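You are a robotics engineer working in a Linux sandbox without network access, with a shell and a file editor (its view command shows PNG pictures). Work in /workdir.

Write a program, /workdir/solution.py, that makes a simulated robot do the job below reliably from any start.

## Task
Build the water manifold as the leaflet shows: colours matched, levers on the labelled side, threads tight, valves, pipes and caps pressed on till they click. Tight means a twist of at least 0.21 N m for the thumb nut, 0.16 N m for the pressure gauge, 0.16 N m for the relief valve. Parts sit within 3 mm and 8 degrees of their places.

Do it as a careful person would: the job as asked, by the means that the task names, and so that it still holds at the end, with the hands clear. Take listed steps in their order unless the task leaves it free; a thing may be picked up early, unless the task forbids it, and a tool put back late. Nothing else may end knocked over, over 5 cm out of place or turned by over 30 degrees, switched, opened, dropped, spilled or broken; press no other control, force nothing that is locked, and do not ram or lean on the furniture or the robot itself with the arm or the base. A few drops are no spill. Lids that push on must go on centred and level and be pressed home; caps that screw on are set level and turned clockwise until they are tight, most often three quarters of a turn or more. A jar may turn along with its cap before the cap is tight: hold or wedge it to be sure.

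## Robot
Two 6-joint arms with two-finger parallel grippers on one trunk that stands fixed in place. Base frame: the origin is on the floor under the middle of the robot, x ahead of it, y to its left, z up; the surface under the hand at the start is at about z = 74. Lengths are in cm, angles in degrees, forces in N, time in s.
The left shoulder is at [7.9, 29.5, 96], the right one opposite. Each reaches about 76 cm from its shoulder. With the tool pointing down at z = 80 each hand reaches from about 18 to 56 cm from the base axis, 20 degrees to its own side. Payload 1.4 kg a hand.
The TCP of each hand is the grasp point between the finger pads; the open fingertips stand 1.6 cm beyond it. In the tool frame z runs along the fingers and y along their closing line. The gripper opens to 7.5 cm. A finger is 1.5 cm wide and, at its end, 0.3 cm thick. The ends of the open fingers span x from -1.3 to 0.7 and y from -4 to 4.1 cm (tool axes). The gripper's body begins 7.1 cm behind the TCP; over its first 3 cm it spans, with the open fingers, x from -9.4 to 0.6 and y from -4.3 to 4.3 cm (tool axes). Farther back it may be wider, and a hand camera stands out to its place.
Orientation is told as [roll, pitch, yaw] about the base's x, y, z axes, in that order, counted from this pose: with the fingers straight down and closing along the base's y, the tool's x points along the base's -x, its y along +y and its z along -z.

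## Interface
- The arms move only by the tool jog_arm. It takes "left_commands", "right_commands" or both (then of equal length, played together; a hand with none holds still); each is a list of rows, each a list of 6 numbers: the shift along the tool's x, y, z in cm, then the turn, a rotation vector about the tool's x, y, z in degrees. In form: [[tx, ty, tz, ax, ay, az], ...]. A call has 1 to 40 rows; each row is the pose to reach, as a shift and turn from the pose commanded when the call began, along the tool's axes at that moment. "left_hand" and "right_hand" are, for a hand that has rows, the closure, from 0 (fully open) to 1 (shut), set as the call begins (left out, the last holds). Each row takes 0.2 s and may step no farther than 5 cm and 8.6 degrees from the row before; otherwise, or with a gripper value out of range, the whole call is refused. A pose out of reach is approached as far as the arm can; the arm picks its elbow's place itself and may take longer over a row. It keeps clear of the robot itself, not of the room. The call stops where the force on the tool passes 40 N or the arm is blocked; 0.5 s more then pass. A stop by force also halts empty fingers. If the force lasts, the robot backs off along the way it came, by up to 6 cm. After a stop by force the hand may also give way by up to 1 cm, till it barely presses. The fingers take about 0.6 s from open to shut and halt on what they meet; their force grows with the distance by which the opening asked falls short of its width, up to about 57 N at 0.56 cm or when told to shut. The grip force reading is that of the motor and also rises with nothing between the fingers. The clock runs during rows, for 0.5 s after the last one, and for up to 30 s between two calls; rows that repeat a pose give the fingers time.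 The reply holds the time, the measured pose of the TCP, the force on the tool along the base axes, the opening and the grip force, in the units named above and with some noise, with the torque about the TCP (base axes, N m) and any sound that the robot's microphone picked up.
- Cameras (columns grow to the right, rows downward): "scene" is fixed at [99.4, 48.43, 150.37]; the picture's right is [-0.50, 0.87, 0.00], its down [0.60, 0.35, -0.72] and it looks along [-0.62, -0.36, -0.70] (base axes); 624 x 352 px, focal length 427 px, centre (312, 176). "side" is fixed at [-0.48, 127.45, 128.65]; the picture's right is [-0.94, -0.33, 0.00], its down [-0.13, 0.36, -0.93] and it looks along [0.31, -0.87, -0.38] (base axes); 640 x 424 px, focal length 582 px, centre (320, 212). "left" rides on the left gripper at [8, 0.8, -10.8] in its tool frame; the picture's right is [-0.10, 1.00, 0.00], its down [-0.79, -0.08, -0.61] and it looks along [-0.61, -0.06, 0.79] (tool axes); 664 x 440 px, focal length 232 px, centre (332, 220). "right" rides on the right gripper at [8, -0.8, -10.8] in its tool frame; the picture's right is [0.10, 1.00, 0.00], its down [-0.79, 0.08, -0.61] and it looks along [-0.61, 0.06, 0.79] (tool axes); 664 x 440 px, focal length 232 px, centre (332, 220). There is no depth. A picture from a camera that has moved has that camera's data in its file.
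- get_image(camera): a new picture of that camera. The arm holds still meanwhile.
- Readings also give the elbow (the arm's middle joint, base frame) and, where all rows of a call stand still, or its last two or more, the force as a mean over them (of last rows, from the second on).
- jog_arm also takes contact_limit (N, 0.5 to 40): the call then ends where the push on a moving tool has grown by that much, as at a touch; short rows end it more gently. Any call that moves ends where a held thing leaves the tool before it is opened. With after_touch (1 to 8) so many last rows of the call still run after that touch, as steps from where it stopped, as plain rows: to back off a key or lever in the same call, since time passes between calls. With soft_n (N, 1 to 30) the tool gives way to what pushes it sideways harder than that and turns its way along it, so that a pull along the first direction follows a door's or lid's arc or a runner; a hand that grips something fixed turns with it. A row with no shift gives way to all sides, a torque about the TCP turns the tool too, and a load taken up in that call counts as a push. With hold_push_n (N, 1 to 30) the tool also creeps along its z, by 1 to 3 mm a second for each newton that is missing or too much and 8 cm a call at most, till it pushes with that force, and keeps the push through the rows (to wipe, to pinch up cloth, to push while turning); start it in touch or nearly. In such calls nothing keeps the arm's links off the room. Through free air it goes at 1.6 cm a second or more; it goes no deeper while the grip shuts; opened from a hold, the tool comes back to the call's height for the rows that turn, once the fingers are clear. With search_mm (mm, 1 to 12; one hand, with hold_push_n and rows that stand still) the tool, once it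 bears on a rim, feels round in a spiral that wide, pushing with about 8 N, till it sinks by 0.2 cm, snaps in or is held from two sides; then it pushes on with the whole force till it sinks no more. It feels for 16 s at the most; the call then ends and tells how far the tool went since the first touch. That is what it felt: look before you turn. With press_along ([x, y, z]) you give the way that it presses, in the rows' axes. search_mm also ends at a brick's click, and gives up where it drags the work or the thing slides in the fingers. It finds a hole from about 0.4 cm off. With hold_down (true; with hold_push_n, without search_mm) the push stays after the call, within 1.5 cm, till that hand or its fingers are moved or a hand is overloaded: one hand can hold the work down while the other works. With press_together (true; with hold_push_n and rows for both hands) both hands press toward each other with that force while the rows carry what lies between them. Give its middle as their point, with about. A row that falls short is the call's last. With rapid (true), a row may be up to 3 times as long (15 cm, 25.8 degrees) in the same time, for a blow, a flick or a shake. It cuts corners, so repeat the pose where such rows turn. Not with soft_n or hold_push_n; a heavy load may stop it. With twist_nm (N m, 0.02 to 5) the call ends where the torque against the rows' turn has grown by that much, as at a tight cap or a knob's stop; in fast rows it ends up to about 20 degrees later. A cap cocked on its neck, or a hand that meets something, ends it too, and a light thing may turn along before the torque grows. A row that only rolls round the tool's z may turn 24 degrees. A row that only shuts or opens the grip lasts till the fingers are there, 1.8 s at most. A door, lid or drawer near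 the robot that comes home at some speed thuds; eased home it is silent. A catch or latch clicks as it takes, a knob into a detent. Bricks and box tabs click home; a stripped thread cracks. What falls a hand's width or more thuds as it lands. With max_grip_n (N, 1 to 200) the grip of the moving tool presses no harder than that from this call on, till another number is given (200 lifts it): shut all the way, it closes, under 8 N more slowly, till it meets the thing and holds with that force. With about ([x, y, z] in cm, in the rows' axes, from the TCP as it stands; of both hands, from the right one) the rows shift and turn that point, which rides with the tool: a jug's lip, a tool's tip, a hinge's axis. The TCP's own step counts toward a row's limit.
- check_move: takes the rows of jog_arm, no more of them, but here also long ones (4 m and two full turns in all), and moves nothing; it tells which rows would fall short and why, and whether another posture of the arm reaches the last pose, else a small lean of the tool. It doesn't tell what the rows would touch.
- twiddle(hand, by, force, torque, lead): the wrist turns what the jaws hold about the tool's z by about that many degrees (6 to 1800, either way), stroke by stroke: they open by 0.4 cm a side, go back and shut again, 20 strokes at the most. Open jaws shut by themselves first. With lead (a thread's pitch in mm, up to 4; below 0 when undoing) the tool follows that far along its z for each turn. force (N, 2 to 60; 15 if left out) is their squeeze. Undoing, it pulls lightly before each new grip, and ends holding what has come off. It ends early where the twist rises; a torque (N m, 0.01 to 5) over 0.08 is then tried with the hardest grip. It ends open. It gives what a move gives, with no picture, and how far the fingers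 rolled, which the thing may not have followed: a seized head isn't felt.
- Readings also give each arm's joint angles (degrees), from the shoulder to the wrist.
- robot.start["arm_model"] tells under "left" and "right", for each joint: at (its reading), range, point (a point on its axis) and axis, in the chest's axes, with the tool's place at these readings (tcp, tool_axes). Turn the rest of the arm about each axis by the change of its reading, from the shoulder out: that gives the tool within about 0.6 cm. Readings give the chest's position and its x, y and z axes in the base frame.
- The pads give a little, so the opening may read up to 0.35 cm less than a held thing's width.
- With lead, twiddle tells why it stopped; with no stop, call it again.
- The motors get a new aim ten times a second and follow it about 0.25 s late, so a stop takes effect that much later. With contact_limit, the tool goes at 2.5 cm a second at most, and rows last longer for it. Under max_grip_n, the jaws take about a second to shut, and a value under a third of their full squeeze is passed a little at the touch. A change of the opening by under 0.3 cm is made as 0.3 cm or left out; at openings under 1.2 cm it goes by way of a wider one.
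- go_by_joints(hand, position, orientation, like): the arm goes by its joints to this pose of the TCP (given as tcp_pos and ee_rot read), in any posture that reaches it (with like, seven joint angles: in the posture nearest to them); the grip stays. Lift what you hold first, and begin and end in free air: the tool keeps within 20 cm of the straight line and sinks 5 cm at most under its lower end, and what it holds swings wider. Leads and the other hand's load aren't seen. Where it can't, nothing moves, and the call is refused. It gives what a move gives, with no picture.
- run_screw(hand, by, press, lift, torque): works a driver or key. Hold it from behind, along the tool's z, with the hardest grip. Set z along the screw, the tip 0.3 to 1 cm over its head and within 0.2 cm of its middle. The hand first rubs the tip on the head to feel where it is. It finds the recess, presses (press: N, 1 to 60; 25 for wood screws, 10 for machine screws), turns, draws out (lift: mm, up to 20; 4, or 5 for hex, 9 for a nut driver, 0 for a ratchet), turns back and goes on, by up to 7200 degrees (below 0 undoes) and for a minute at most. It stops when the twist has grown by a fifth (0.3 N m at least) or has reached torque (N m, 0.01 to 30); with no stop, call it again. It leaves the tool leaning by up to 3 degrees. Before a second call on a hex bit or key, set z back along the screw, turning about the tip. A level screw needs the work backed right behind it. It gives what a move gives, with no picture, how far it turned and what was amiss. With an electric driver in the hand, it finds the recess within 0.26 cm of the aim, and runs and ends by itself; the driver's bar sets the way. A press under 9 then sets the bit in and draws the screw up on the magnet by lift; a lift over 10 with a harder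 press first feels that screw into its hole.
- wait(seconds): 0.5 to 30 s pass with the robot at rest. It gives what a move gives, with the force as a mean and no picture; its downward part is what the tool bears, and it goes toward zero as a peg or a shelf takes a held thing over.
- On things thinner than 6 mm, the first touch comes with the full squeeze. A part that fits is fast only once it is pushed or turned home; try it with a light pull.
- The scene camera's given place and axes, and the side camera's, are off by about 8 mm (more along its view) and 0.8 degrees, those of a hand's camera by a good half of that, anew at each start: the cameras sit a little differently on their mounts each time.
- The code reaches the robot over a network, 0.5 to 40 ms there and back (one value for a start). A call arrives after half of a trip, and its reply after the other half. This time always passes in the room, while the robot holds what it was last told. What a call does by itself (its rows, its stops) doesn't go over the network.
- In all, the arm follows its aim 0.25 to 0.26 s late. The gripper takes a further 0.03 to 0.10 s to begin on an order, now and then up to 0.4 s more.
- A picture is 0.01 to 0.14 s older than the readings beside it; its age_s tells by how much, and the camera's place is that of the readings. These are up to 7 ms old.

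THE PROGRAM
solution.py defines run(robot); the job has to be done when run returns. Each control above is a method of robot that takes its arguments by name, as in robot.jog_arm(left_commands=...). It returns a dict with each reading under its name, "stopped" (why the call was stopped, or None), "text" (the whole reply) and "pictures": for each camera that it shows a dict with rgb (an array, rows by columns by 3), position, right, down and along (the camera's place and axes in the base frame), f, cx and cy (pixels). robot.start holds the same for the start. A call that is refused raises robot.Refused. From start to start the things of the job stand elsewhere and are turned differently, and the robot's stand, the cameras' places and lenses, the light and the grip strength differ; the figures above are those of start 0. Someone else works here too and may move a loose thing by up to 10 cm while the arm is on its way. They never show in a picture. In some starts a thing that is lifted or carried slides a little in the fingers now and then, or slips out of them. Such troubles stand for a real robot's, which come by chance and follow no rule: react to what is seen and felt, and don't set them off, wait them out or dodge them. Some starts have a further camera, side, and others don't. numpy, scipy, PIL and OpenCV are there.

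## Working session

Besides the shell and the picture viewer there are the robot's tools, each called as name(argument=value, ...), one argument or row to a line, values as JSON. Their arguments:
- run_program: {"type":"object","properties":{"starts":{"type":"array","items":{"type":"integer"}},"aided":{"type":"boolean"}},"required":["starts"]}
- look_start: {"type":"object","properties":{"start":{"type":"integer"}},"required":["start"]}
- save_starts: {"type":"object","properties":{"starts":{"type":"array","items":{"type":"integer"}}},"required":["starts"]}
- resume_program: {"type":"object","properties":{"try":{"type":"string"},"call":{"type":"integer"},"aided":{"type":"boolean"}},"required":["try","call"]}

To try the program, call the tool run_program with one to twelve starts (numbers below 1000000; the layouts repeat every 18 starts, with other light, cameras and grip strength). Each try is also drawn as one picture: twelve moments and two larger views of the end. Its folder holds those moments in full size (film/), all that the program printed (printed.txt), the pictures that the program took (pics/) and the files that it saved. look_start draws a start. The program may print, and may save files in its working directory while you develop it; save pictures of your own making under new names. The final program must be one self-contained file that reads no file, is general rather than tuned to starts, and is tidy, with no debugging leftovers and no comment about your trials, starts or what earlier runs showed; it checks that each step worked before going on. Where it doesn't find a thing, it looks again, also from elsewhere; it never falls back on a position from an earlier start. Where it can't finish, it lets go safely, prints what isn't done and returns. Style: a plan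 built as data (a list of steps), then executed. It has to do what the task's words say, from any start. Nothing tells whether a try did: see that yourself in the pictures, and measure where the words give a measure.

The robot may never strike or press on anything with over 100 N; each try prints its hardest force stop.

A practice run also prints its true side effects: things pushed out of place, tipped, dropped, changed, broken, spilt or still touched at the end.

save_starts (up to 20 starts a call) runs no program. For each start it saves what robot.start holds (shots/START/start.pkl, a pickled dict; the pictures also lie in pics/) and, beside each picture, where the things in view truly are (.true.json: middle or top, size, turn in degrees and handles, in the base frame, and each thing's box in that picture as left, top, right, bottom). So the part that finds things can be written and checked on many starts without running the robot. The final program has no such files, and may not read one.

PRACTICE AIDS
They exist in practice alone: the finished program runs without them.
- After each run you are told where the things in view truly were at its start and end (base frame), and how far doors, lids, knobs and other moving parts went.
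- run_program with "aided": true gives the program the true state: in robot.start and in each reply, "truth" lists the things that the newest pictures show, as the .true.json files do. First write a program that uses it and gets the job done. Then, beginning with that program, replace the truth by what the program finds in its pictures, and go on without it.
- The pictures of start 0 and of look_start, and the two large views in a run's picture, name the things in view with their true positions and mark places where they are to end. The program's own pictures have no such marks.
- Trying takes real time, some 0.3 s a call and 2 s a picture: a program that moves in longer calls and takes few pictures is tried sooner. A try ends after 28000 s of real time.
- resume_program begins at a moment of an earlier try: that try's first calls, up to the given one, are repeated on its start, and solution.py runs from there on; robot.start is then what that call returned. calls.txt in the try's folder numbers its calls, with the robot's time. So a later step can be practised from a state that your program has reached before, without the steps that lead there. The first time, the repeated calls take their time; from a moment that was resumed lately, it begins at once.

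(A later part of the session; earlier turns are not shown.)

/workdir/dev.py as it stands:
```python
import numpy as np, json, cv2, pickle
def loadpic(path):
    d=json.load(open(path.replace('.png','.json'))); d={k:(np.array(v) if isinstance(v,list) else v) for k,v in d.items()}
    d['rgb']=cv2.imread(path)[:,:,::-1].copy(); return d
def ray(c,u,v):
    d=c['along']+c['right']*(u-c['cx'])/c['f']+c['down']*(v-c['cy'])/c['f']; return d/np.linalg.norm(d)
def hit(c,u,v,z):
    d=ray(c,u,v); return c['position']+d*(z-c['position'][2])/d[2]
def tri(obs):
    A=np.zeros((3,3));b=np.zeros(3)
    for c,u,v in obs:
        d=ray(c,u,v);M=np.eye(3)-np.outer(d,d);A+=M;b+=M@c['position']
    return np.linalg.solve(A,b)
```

View /workdir/tmp/a.png

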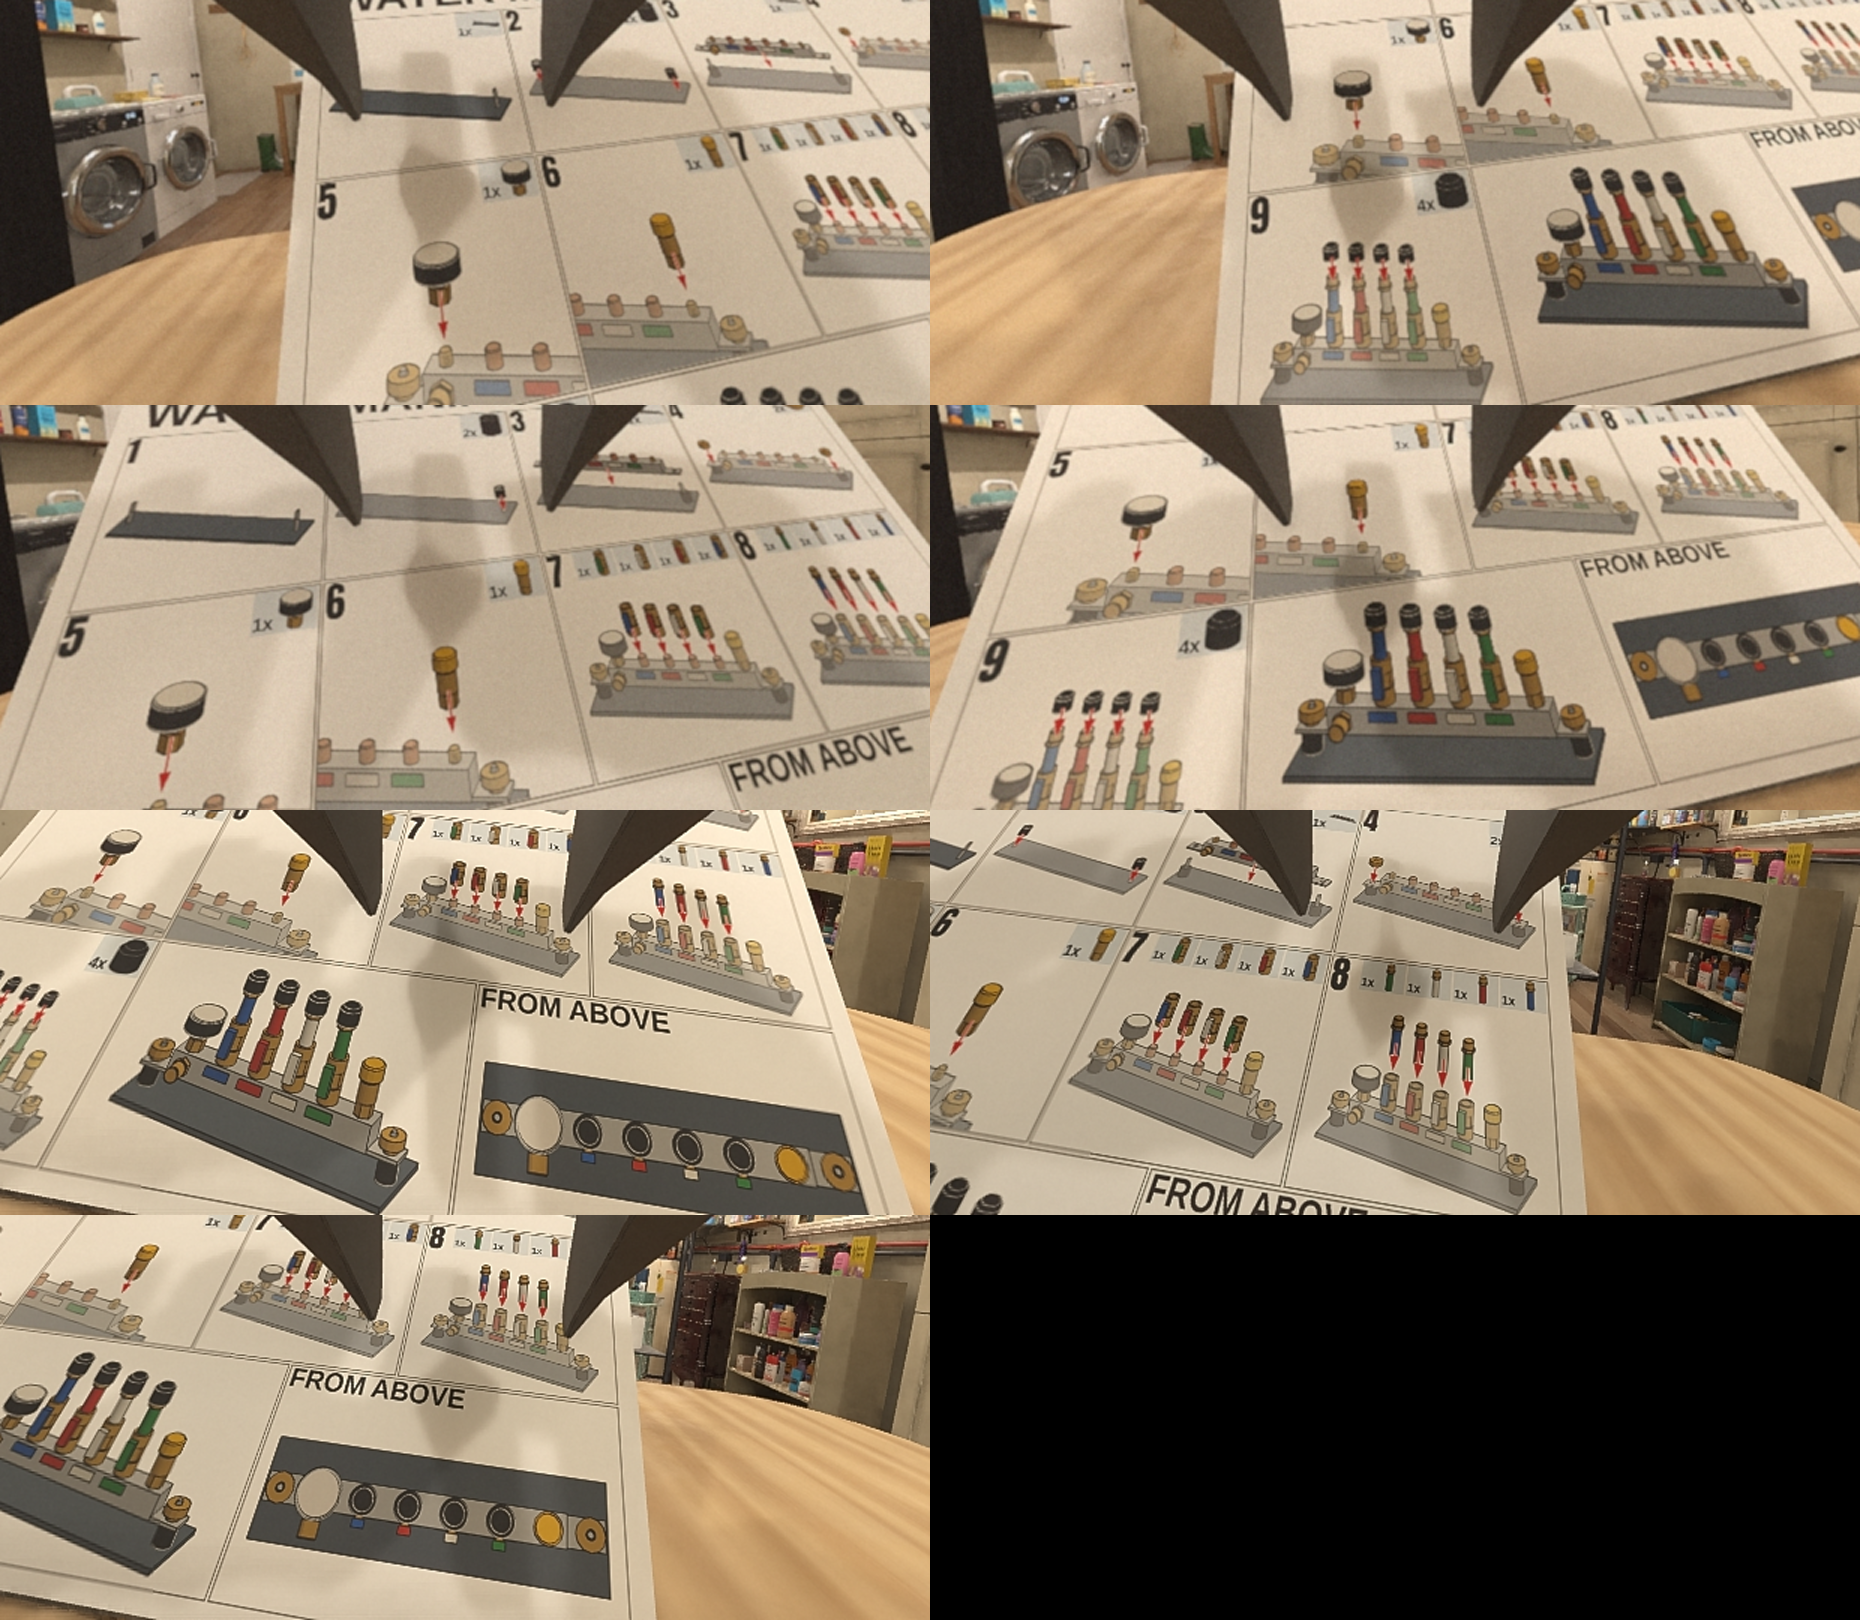

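```bash
cd /workdir
cat > rec.py <<'E'
"""Recording wrapper used while developing."""
import pickle, numpy as np
class Rec:
    def __init__(s, robot):
        s.r=robot; s.Refused=robot.Refused; s.start=robot.start; s.f=open('log.pkl','wb'); s.n=0
        s.dump('start',{},robot.start)
    def dump(s,name,kw,r):
        r=dict(r)
        r['pictures']={c:{k:v for k,v in p.items() if k!='rgb'} for c,p in r.get('pictures',{}).items()}
        pickle.dump((s.n,name,kw,r),s.f); s.f.flush()
    def __getattr__(s,name):
        fn=getattr(s.r,name)
        def call(**kw):
            s.n+=1
            try: r=fn(**kw)
            except s.Refused as e:
                pickle.dump((s.n,name,kw,{'refused':str(e),'pictures':{}}),s.f); raise
            s.dump(name,kw,r); return r
        return call
def load(d):
    out=[]
    with open(d+'/log.pkl','rb') as f:
        while True:
            try: out.append(pickle.load(f))
            except EOFError: return out
E
cat > solution.py <<'E'
import sys; sys.path.insert(0,'/workdir')
import numpy as np, rec
from scipy.spatial.transform import Rotation as Rot
R0=np.diag([-1.,1,-1])
def run(robot):
    robot=rec.Rec(robot)
    pl=np.array([t for t in robot.start['truth'] if t['name']=='mounting plate'][0]['centre'])
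    rng=np.random.default_rng(0)
    for hand,sg in (('left',1),('right',-1)):
        other='right' if hand=='left' else 'left'
        robot.go_by_joints(hand=other,position=[30,-sg*35,97],orientation=[0,0,0])
        for k in range(45):
            p=pl+[rng.uniform(-12,3),rng.uniform(-14,14),rng.uniform(10,19)]
            o=[rng.uniform(-20,20),rng.uniform(-35,10),rng.uniform(-60,60)]
            try:
                robot.go_by_joints(hand=hand,position=list(p),orientation=o)
            except robot.Refused as e: continue
            robot.wait(seconds=0.5)
            robot.get_image(camera=hand)
            if k%5==0:
                for d in ([0,1.5,0,0,0,0],[0,-1.5,0,0,0,0],[0,-1.5,0,0,0,0],[0,1.5,0,0,0,0],[1.5,0,0,0,0,0],[-1.5,0,0,0,0,0],[0,0,0,0,0,8],[0,0,0,0,0,-8]):
                    robot.jog_arm(**{hand+'_commands':[d,d]})
                    robot.get_image(camera=hand)
        robot.go_by_joints(hand=hand,position=[32,sg*15,97],orientation=[0,0,0])
        for c in (0,0.25,0.5,0.75,1,0):
            robot.jog_arm(**{hand+'_commands':[[0]*6]*4,hand+'_hand':c})
            robot.get_image(camera=hand)
E
```

```text
(no output)
```

run_program(
  starts=[0,1,2],
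  aided=true,
)

```text
start 0: the program ran to its end; ended at 185 s after 352 calls; force stops 0; side effects: none; picture: runs/004_start0/film.png
truly, at the start (base frame, cm): mounting plate middle [45.5, 4.0, 76.7], turned -90.0 degrees; manifold bar middle [28.7, 3.0, 76.1], turned -82.0 degrees; spacer sleeve middle [34.3, 53.0, 75.1], turned -124.0 degrees; spacer sleeve middle [39.8, 52.7, 75.1], turned 149.0 degrees; thumb nut middle [31.5, 46.4, 75.2], turned -84.0 degrees; thumb nut middle [29.4, 37.6, 75.2], turned 178.0 degrees; blue lever valve middle [56.5, 39.4, 75.0], turned -8.0 degrees; blue pipe middle [48.5, -25.7, 77.8], turned -90.0 degrees; test cap middle [41.0, -20.1, 75.5], turned -90.0 degrees; red lever valve middle [42.7, 43.4, 75.4], turned 85.0 degrees; red pipe middle [45.1, -47.8, 74.9], turned -139.0 degrees; test cap middle [41.0, -25.7, 75.5], turned -90.0 degrees; white lever valve middle [47.5, 28.1, 76.9], turned -90.0 degrees; white pipe middle [48.5, -20.1, 77.8], turned -90.0 degrees; test cap middle [41.0, -31.3, 75.5], turned -90.0 degrees; green lever valve middle [44.7, 38.4, 75.4], turned -9.0 degrees
truly, at the end (base frame, cm): mounting plate middle [45.5, 4.0, 76.7], turned -90.0 degrees; manifold bar middle [28.7, 3.0, 76.1], turned -82.0 degrees; spacer sleeve middle [34.3, 53.0, 75.1], turned -124.0 degrees; spacer sleeve middle [39.8, 52.7, 75.1], turned 149.0 degrees; thumb nut middle [31.5, 46.4, 75.2], turned -84.0 degrees; thumb nut middle [29.4, 37.6, 75.2], turned 178.0 degrees; blue lever valve middle [56.5, 39.4, 75.0], turned -8.0 degrees; blue pipe middle [48.5, -25.7, 77.8], turned -90.0 degrees; test cap middle [41.0, -20.1, 75.5], turned -90.0 degrees; red lever valve middle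 [42.7, 43.4, 75.4], turned 85.0 degrees; red pipe middle [45.1, -47.8, 74.9], turned -139.0 degrees; test cap middle [41.0, -25.7, 75.5], turned -90.0 degrees; white lever valve middle [47.5, 28.1, 76.9], turned -90.0 degrees; white pipe middle [48.5, -20.1, 77.8], turned -90.0 degrees; test cap middle [41.0, -31.3, 75.5], turned -90.0 degrees; green lever valve middle [44.7, 38.4, 75.4], turned -9.0 degrees

start 1: the program ran to its end; ended at 280 s after 488 calls; force stops 0; side effects: none; picture: runs/004_start1/film.png
truly, at the start (base frame, cm): mounting plate middle [35.5, -1.0, 76.7], turned -90.0 degrees; manifold bar middle [19.0, -1.6, 76.1], turned -90.0 degrees; spacer sleeve middle [18.2, 46.2, 75.1], turned 6.0 degrees; spacer sleeve middle [19.4, 41.5, 75.5], turned 74.0 degrees; thumb nut middle [31.3, 40.3, 75.2], turned 115.0 degrees; thumb nut middle [27.3, 32.7, 75.2], turned -155.0 degrees; blue lever valve middle [37.5, 28.7, 76.9], turned -90.0 degrees; blue pipe middle [38.5, -30.7, 77.8], turned -90.0 degrees; test cap middle [31.0, -25.1, 75.5], turned -90.0 degrees; red lever valve middle [36.1, 35.5, 75.4], turned -89.0 degrees; red pipe middle [35.5, -49.4, 74.9], turned -87.0 degrees; test cap middle [26.4, -40.9, 75.5], turned 89.0 degrees; white lever valve middle [37.5, 23.1, 76.9], turned -90.0 degrees; white pipe middle [38.5, -25.1, 77.8], turned -90.0 degrees; test cap middle [31.0, -36.3, 75.5], turned -90.0 degrees; green lever valve middle [49.3, 37.7, 75.0], turned 16.0 degrees
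truly, at the end (base frame, cm): mounting plate middle [35.5, -1.0, 76.7], turned -90.0 degrees; manifold bar middle [19.0, -1.6, 76.1], turned -90.0 degrees; spacer sleeve middle [18.2, 46.2, 75.1], turned 6.0 degrees; spacer sleeve middle [19.4, 41.5, 75.5], turned 74.0 degrees; thumb nut middle [31.3, 40.3, 75.2], turned 115.0 degrees; thumb nut middle [27.3, 32.7, 75.2], turned -155.0 degrees; blue lever valve middle [37.5, 28.7, 76.9], turned -90.0 degrees; blue pipe middle [38.5, -30.7, 77.8], turned -90.0 degrees; test cap middle [31.0, -25.1, 75.5], turned -90.0 degrees; red lever valve middle [36.1, 35.5, 75.4], turned -89.0 degrees; red pipe middle [35.5, -49.4, 74.9], turned -87.0 degrees; test cap middle [26.4, -40.9, 75.5], turned 89.0 degrees; white lever valve middle [37.5, 23.1, 76.9], turned -90.0 degrees; white pipe middle [38.5, -25.1, 77.8], turned -90.0 degrees; test cap middle [31.0, -36.3, 75.5], turned -90.0 degrees; green lever valve middle [49.3, 37.7, 75.0], turned 16.0 degrees

start 2: the program ran to its end; ended at 195 s after 356 calls; force stops 0; side effects: none; picture: runs/004_start2/film.png
truly, at the start (base frame, cm): mounting plate middle [45.5, 9.0, 76.7], turned -90.0 degrees; manifold bar middle [28.1, 7.8, 76.1], turned -96.0 degrees; spacer sleeve middle [30.0, 39.3, 75.5], turned -118.0 degrees; spacer sleeve middle [36.3, 43.0, 75.5], turned -61.0 degrees; thumb nut middle [39.5, 55.4, 74.8], turned -109.0 degrees; thumb nut middle [39.0, 35.5, 75.2], turned -90.0 degrees; blue lever valve middle [43.3, 49.5, 75.4], turned 137.0 degrees; blue pipe middle [48.5, -20.7, 77.8], turned -90.0 degrees; test cap middle [41.0, -15.1, 75.5], turned -90.0 degrees; red lever valve middle [51.2, 45.1, 75.4], turned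 -177.0 degrees; red pipe middle [35.5, -34.2, 75.3], turned -87.0 degrees; test cap middle [35.4, -29.9, 75.5], turned -6.0 degrees; white lever valve middle [59.7, 39.4, 75.0], turned -125.0 degrees; white pipe middle [48.5, -15.1, 77.8], turned -90.0 degrees; test cap middle [43.9, -29.6, 75.5], turned 58.0 degrees; green lever valve middle [43.0, 43.2, 75.4], turned -80.0 degrees
truly, at the end (base frame, cm): mounting plate middle [45.5, 9.0, 76.7], turned -90.0 degrees; manifold bar middle [28.1, 7.8, 76.1], turned -96.0 degrees; spacer sleeve middle [30.0, 39.3, 75.5], turned -118.0 degrees; spacer sleeve middle [36.3, 43.0, 75.5], turned -61.0 degrees; thumb nut middle [39.5, 55.4, 74.8], turned -109.0 degrees; thumb nut middle [39.0, 35.5, 75.2], turned -90.0 degrees; blue lever valve middle [43.3, 49.5, 75.4], turned 137.0 degrees; blue pipe middle [48.5, -20.7, 77.8], turned -90.0 degrees; test cap middle [41.0, -15.1, 75.5], turned -90.0 degrees; red lever valve middle [51.2, 45.1, 75.4], turned -177.0 degrees; red pipe middle [35.5, -34.2, 75.3], turned -87.0 degrees; test cap middle [35.4, -29.9, 75.5], turned -6.0 degrees; white lever valve middle [59.7, 39.4, 75.0], turned -125.0 degrees; white pipe middle [48.5, -15.1, 77.8], turned -90.0 degrees; test cap middle [43.9, -29.6, 75.5], turned 58.0 degrees; green lever valve middle [43.0, 43.2, 75.4], turned -80.0 degrees
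```

```bash
cd /workdir; cat >> dev.py <<'E'
def proj(c,P):
    P=np.atleast_2d(P)-c['position']; z=P@c['along']
    return np.stack([c['cx']+c['f']*(P@c['right'])/z, c['cy']+c['f']*(P@c['down'])/z],-1)
def grid(ims,n,path='/workdir/tmp/a.png'):
    ims=list(ims); h=max(i.shape[0] for i in ims); w=max(i.shape[1] for i in ims)
    ims=[np.pad(i,((0,h-i.shape[0]),(0,w-i.shape[1]),(0,0))) for i in ims]
    while len(ims)%n: ims.append(ims[0]*0)
    cv2.imwrite(path,np.vstack([np.hstack(ims[i:i+n]) for i in range(0,len(ims),n)])[:,:,::-1])
def shots(run):
    """(call no, camera, picture, last readings) of every picture in a recorded run"""
    import rec
    out=[];last=None
    for n,name,kw,r in rec.load(run):
        if 'left_tcp_pos' in r: last=r
        for cam,p in r['pictures'].items():
            p=dict(p); p['path']=f'{run}/pics/{n:03d}_{cam}.png'; p['truth']=r.get('truth'); out.append((n,cam,p,last))
    return out
def rgb(p): return cv2.imread(p['path'])[:,:,::-1].copy()
E
python3 - <<'E'
from dev import *
S=[s for s in shots('runs/004_start1') if s[1] in('left','right')]
print(len(S)); import os; print(all(os.path.exists(s[2]['path']) for s in S))
ims=[]
for n,cam,p,r in S[3::26][:9]:
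    im=rgb(p); c=np.array([35.5,-1,74.5])
    P=c+np.array([[4.5,16.8,0],[4.5,-16.8,0],[-4.5,-16.8,0],[-4.5,16.8,0]])
    cv2.polylines(im,[np.int32(proj(p,P))],True,(0,255,0),1); ims.append(im); print(n,cam,[t['name'] for t in p['truth']][-4:],len(p['truth']))
grid(ims,3)
E
```

```text
199
False
6 left ['white lever valve', 'white pipe', 'test cap', 'green lever valve'] 16
68 left ['white lever valve', 'white pipe', 'test cap', 'green lever valve'] 16[ WARN:0@0.065] global loadsave.cpp:275 findDecoder imread_('runs/004_start1/pics/130_left.png'): can't open/read file: check file path/integrity
Traceback (most recent call last):
  File "<stdin>", line 6, in <module>
  File "/workdir/dev.py", line 31, in rgb
    def rgb(p): return cv2.imread(p['path'])[:,:,::-1].copy()
                       ~~~~~~~~~~~~~~~~~~~~~^^^^^^^^^^
TypeError: 'NoneType' object is not subscriptable
```

View /workdir/tmp/a.png

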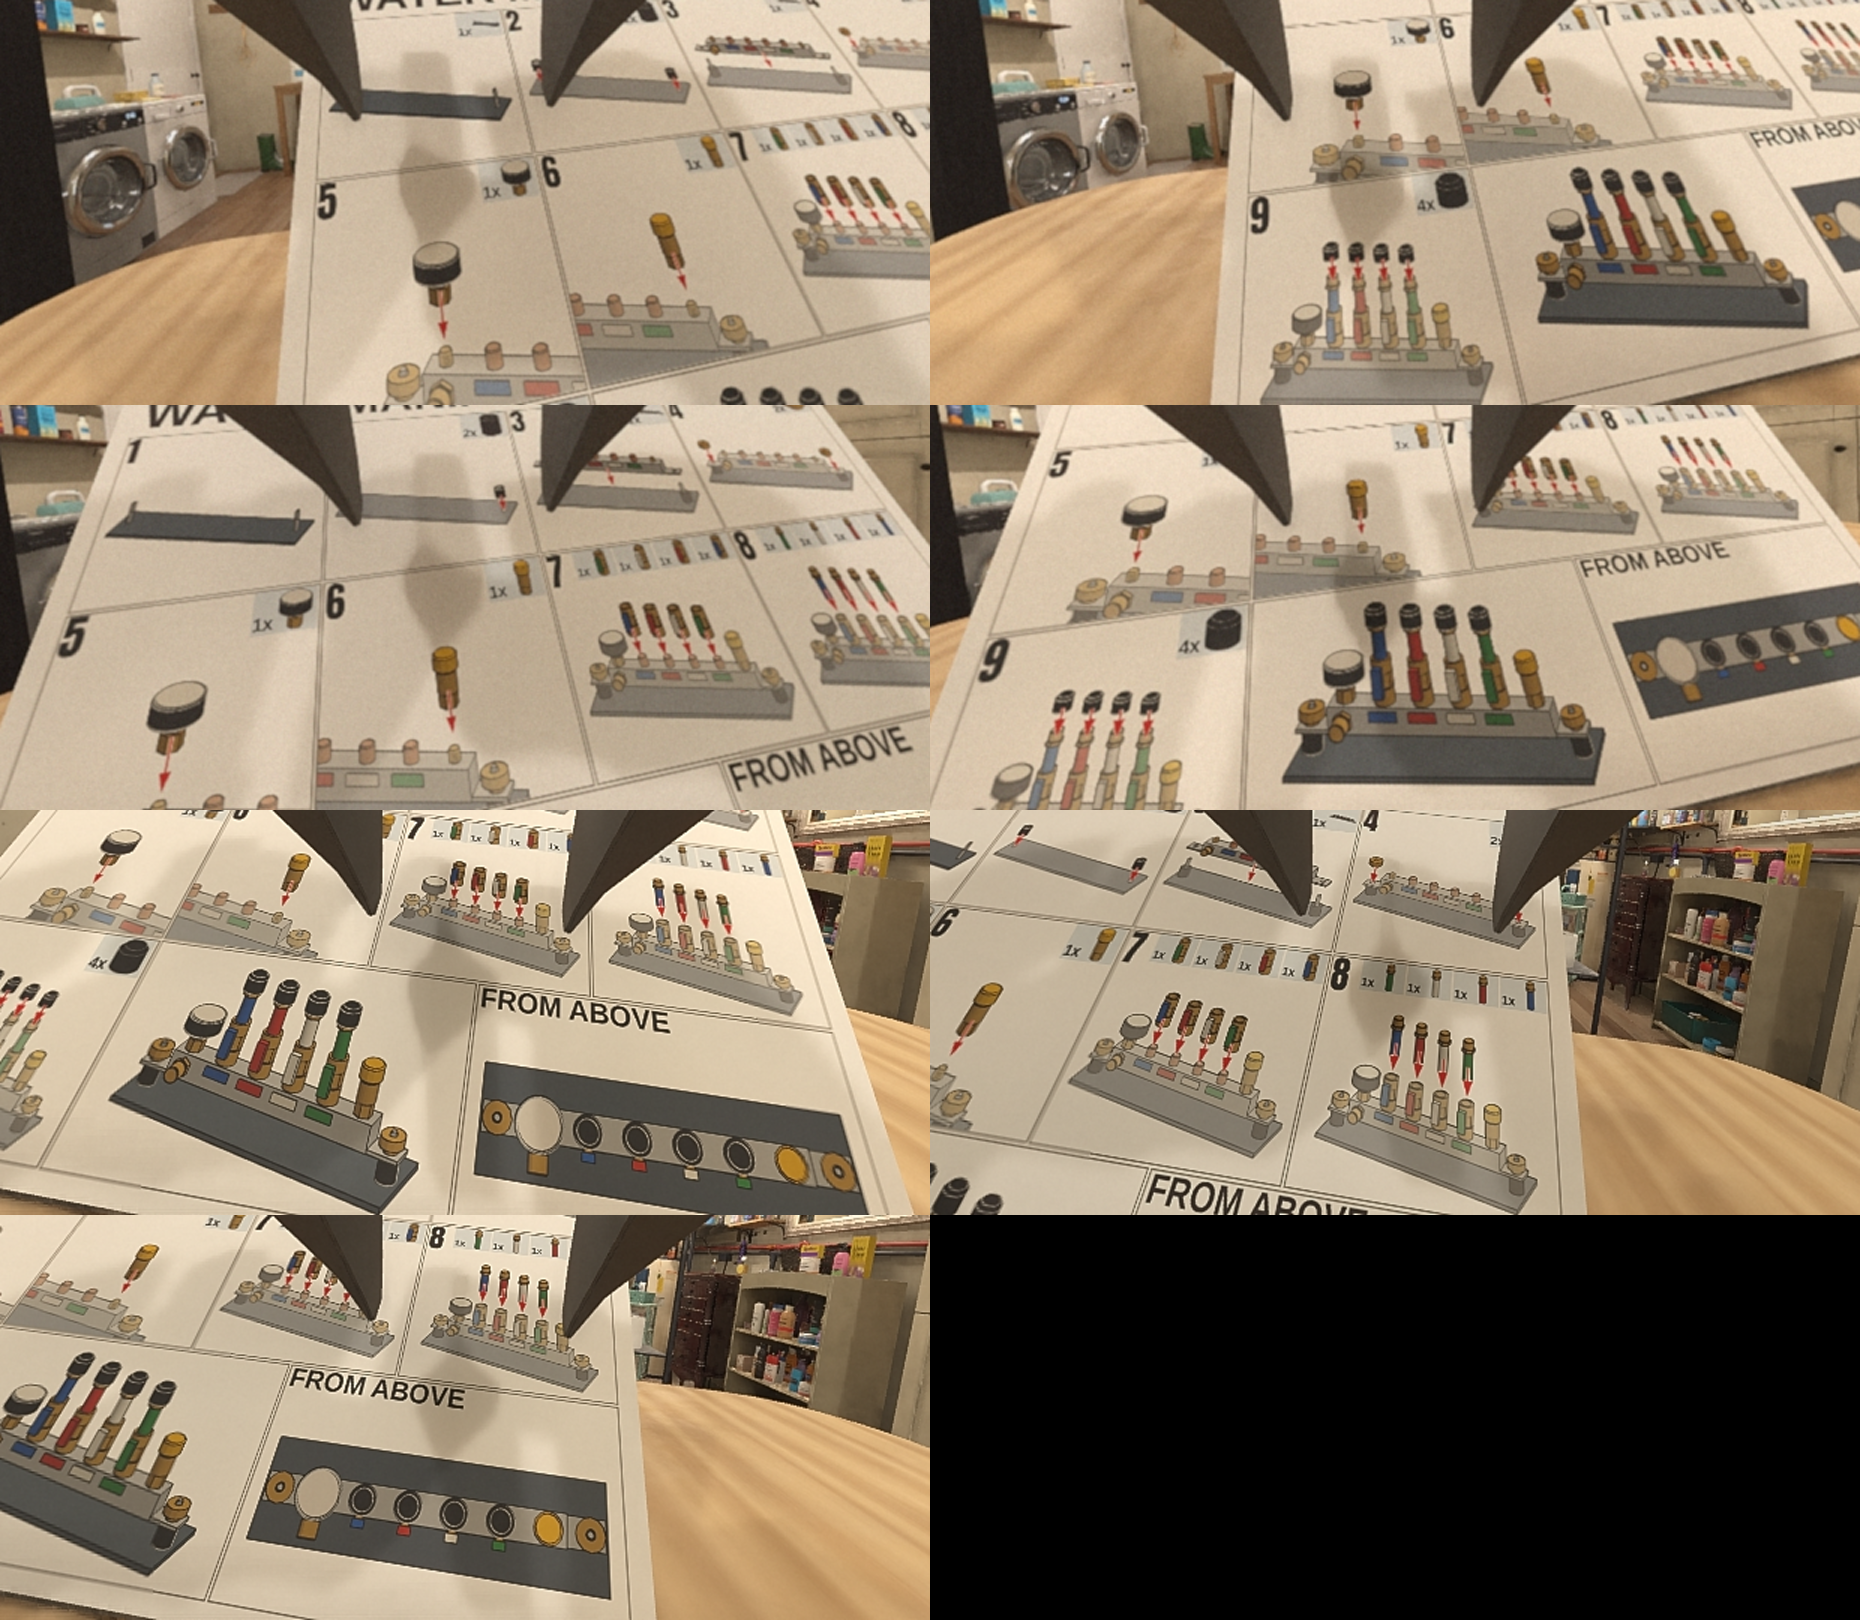

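```bash
cd /workdir; ls runs/004_start1/pics | grep png | wc -l; ls runs/004_start1/pics | grep png | tr '\n' ' ' | cut -c1-1500; df -h /workdir | tail -1; du -sh runs/*
```

```text
201
000_left.png 000_right.png 000_scene.png 000_side.png 004_left.png 006_left.png 009_left.png 011_left.png 013_left.png 015_left.png 017_left.png 019_left.png 022_left.png 025_left.png 029_left.png 034_left.png 036_left.png 038_left.png 040_left.png 042_left.png 045_left.png 047_left.png 049_left.png 051_left.png 054_left.png 059_left.png 062_left.png 066_left.png 068_left.png 070_left.png 072_left.png 074_left.png 076_left.png 079_left.png 081_left.png 083_left.png 086_left.png 090_left.png 093_left.png 097_left.png 100_left.png 102_left.png 104_left.png 106_left.png 109_left.png 111_left.png 113_left.png 115_left.png 117_left.png 121_left.png 124_left.png 127_left.png 132_left.png 134_left.png 136_left.png 138_left.png 140_left.png 143_left.png 145_left.png 147_left.png 149_left.png 152_left.png 156_left.png 160_left.png 164_left.png 166_left.png 168_left.png 170_left.png 172_left.png 174_left.png 177_left.png 179_left.png 181_left.png 184_left.png 188_left.png 191_left.png 197_left.png 201_left.png 204_left.png 208_left.png 210_left.png 212_left.png 214_left.png 216_left.png 219_left.png 221_left.png 223_left.png 225_left.png 229_left.png 233_left.png 236_left.png 239_left.png 242_left.png 244_left.png 246_left.png 248_left.png 250_left.png 252_left.png 254_left.png 257_left.png 260_left.png 263_left.png 266_left.png 270_left.png 273_left.png 275_left.png 277_left.png 280_left.png 282_left.png 284_left.png 289_right.png 293_right.png 296_right.png 299_right.png 302_right.pn
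/dev/vda        252G  1.7G   80G   3% /
8.4M	runs/002_start0
9.2M	runs/003_start0
63M	runs/004_start0
78M	runs/004_start1
58M	runs/004_start2
```

```bash
cd /workdir; python3 - <<'E'
s=open('dev.py').read()
s=s.replace("""    out=[];last=None
""","""    out=[];last=None
    import glob,os
    files={}
    for f in sorted(glob.glob(run+'/pics/*.png'),key=lambda f:int(os.path.basename(f).split('_')[0])):
        files.setdefault(os.path.basename(f)[:-4].split('_')[1],[]).append(f)
    for cam in files:
        k=sum(cam in r['pictures'] for n,name,kw,r in rec.load(run)); files[cam]=files[cam][-k:] if k else []
""").replace("""p['path']=f'{run}/pics/{n:03d}_{cam}.png';""","""p['path']=files[cam].pop(0);""")
open('dev.py','w').write(s)
E
python3 - <<'E'
from dev import *
S=[s for s in shots('runs/004_start1') if s[1] in('left','right')]
ims=[]
for n,cam,p,r in S[3::33][:6]:
    assert np.allclose(loadpic(p['path'])['position'],p['position'])
    im=rgb(p); c=np.array([35.5,-1,74.5])
    P=c+np.array([[4.5,16.8,0],[4.5,-16.8,0],[-4.5,-16.8,0],[-4.5,16.8,0]])
    cv2.polylines(im,[np.int32(proj(p,P))],True,(0,255,0),1); ims.append(im); print(n,cam,[t['name'] for t in p['truth']][-4:],len(p['truth']))
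grid(ims,3)
print({t['name'] for s in S for t in s[2]['truth']})
E
```

```text
6 left ['white lever valve', 'white pipe', 'test cap', 'green lever valve'] 16
85 left ['white lever valve', 'white pipe', 'test cap', 'green lever valve'] 16
163 left ['white lever valve', 'white pipe', 'test cap', 'green lever valve'] 16
249 left ['white lever valve', 'white pipe', 'test cap', 'green lever valve'] 16
331 right ['white lever valve', 'white pipe', 'test cap', 'green lever valve'] 16
418 right ['white lever valve', 'white pipe', 'test cap', 'green lever valve'] 16
{'test cap', 'green lever valve', 'red pipe', 'manifold bar', 'blue lever valve', 'thumb nut', 'white pipe', 'mounting plate', 'spacer sleeve', 'white lever valve', 'blue pipe', 'red lever valve'}
```

View /workdir/tmp/a.png

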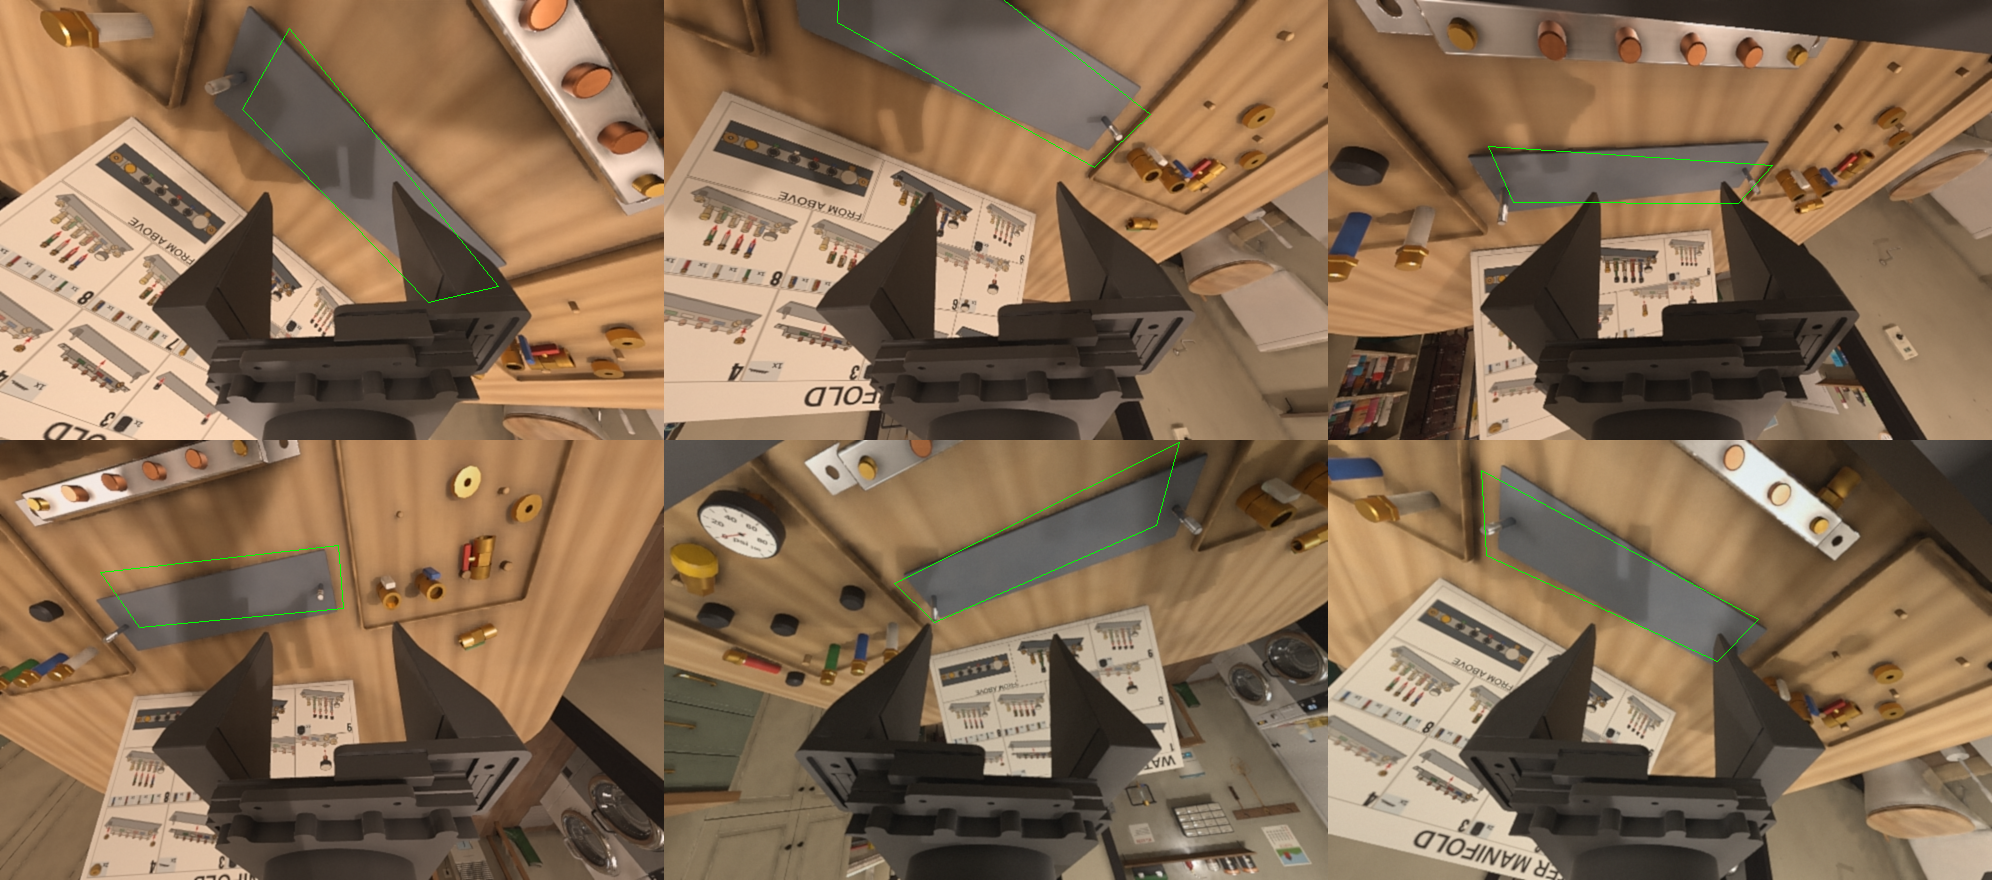

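```bash
cd /workdir; python3 - <<'E'
from dev import *
S=[s for s in shots('runs/004_start1') if s[1] in('left','right')]
def z(i,x,y,w=130,h=100,k=5): return cv2.resize(rgb(S[i][2])[y:y+h,x:x+w],None,fx=k,fy=k,interpolation=cv2.INTER_CUBIC)
grid([z(3,180,0),z(3,20,0),z(3,530,110),z(69,20,0),z(135,130,0),z(135,490,0)],3)
E
```

```text
(no output)
```

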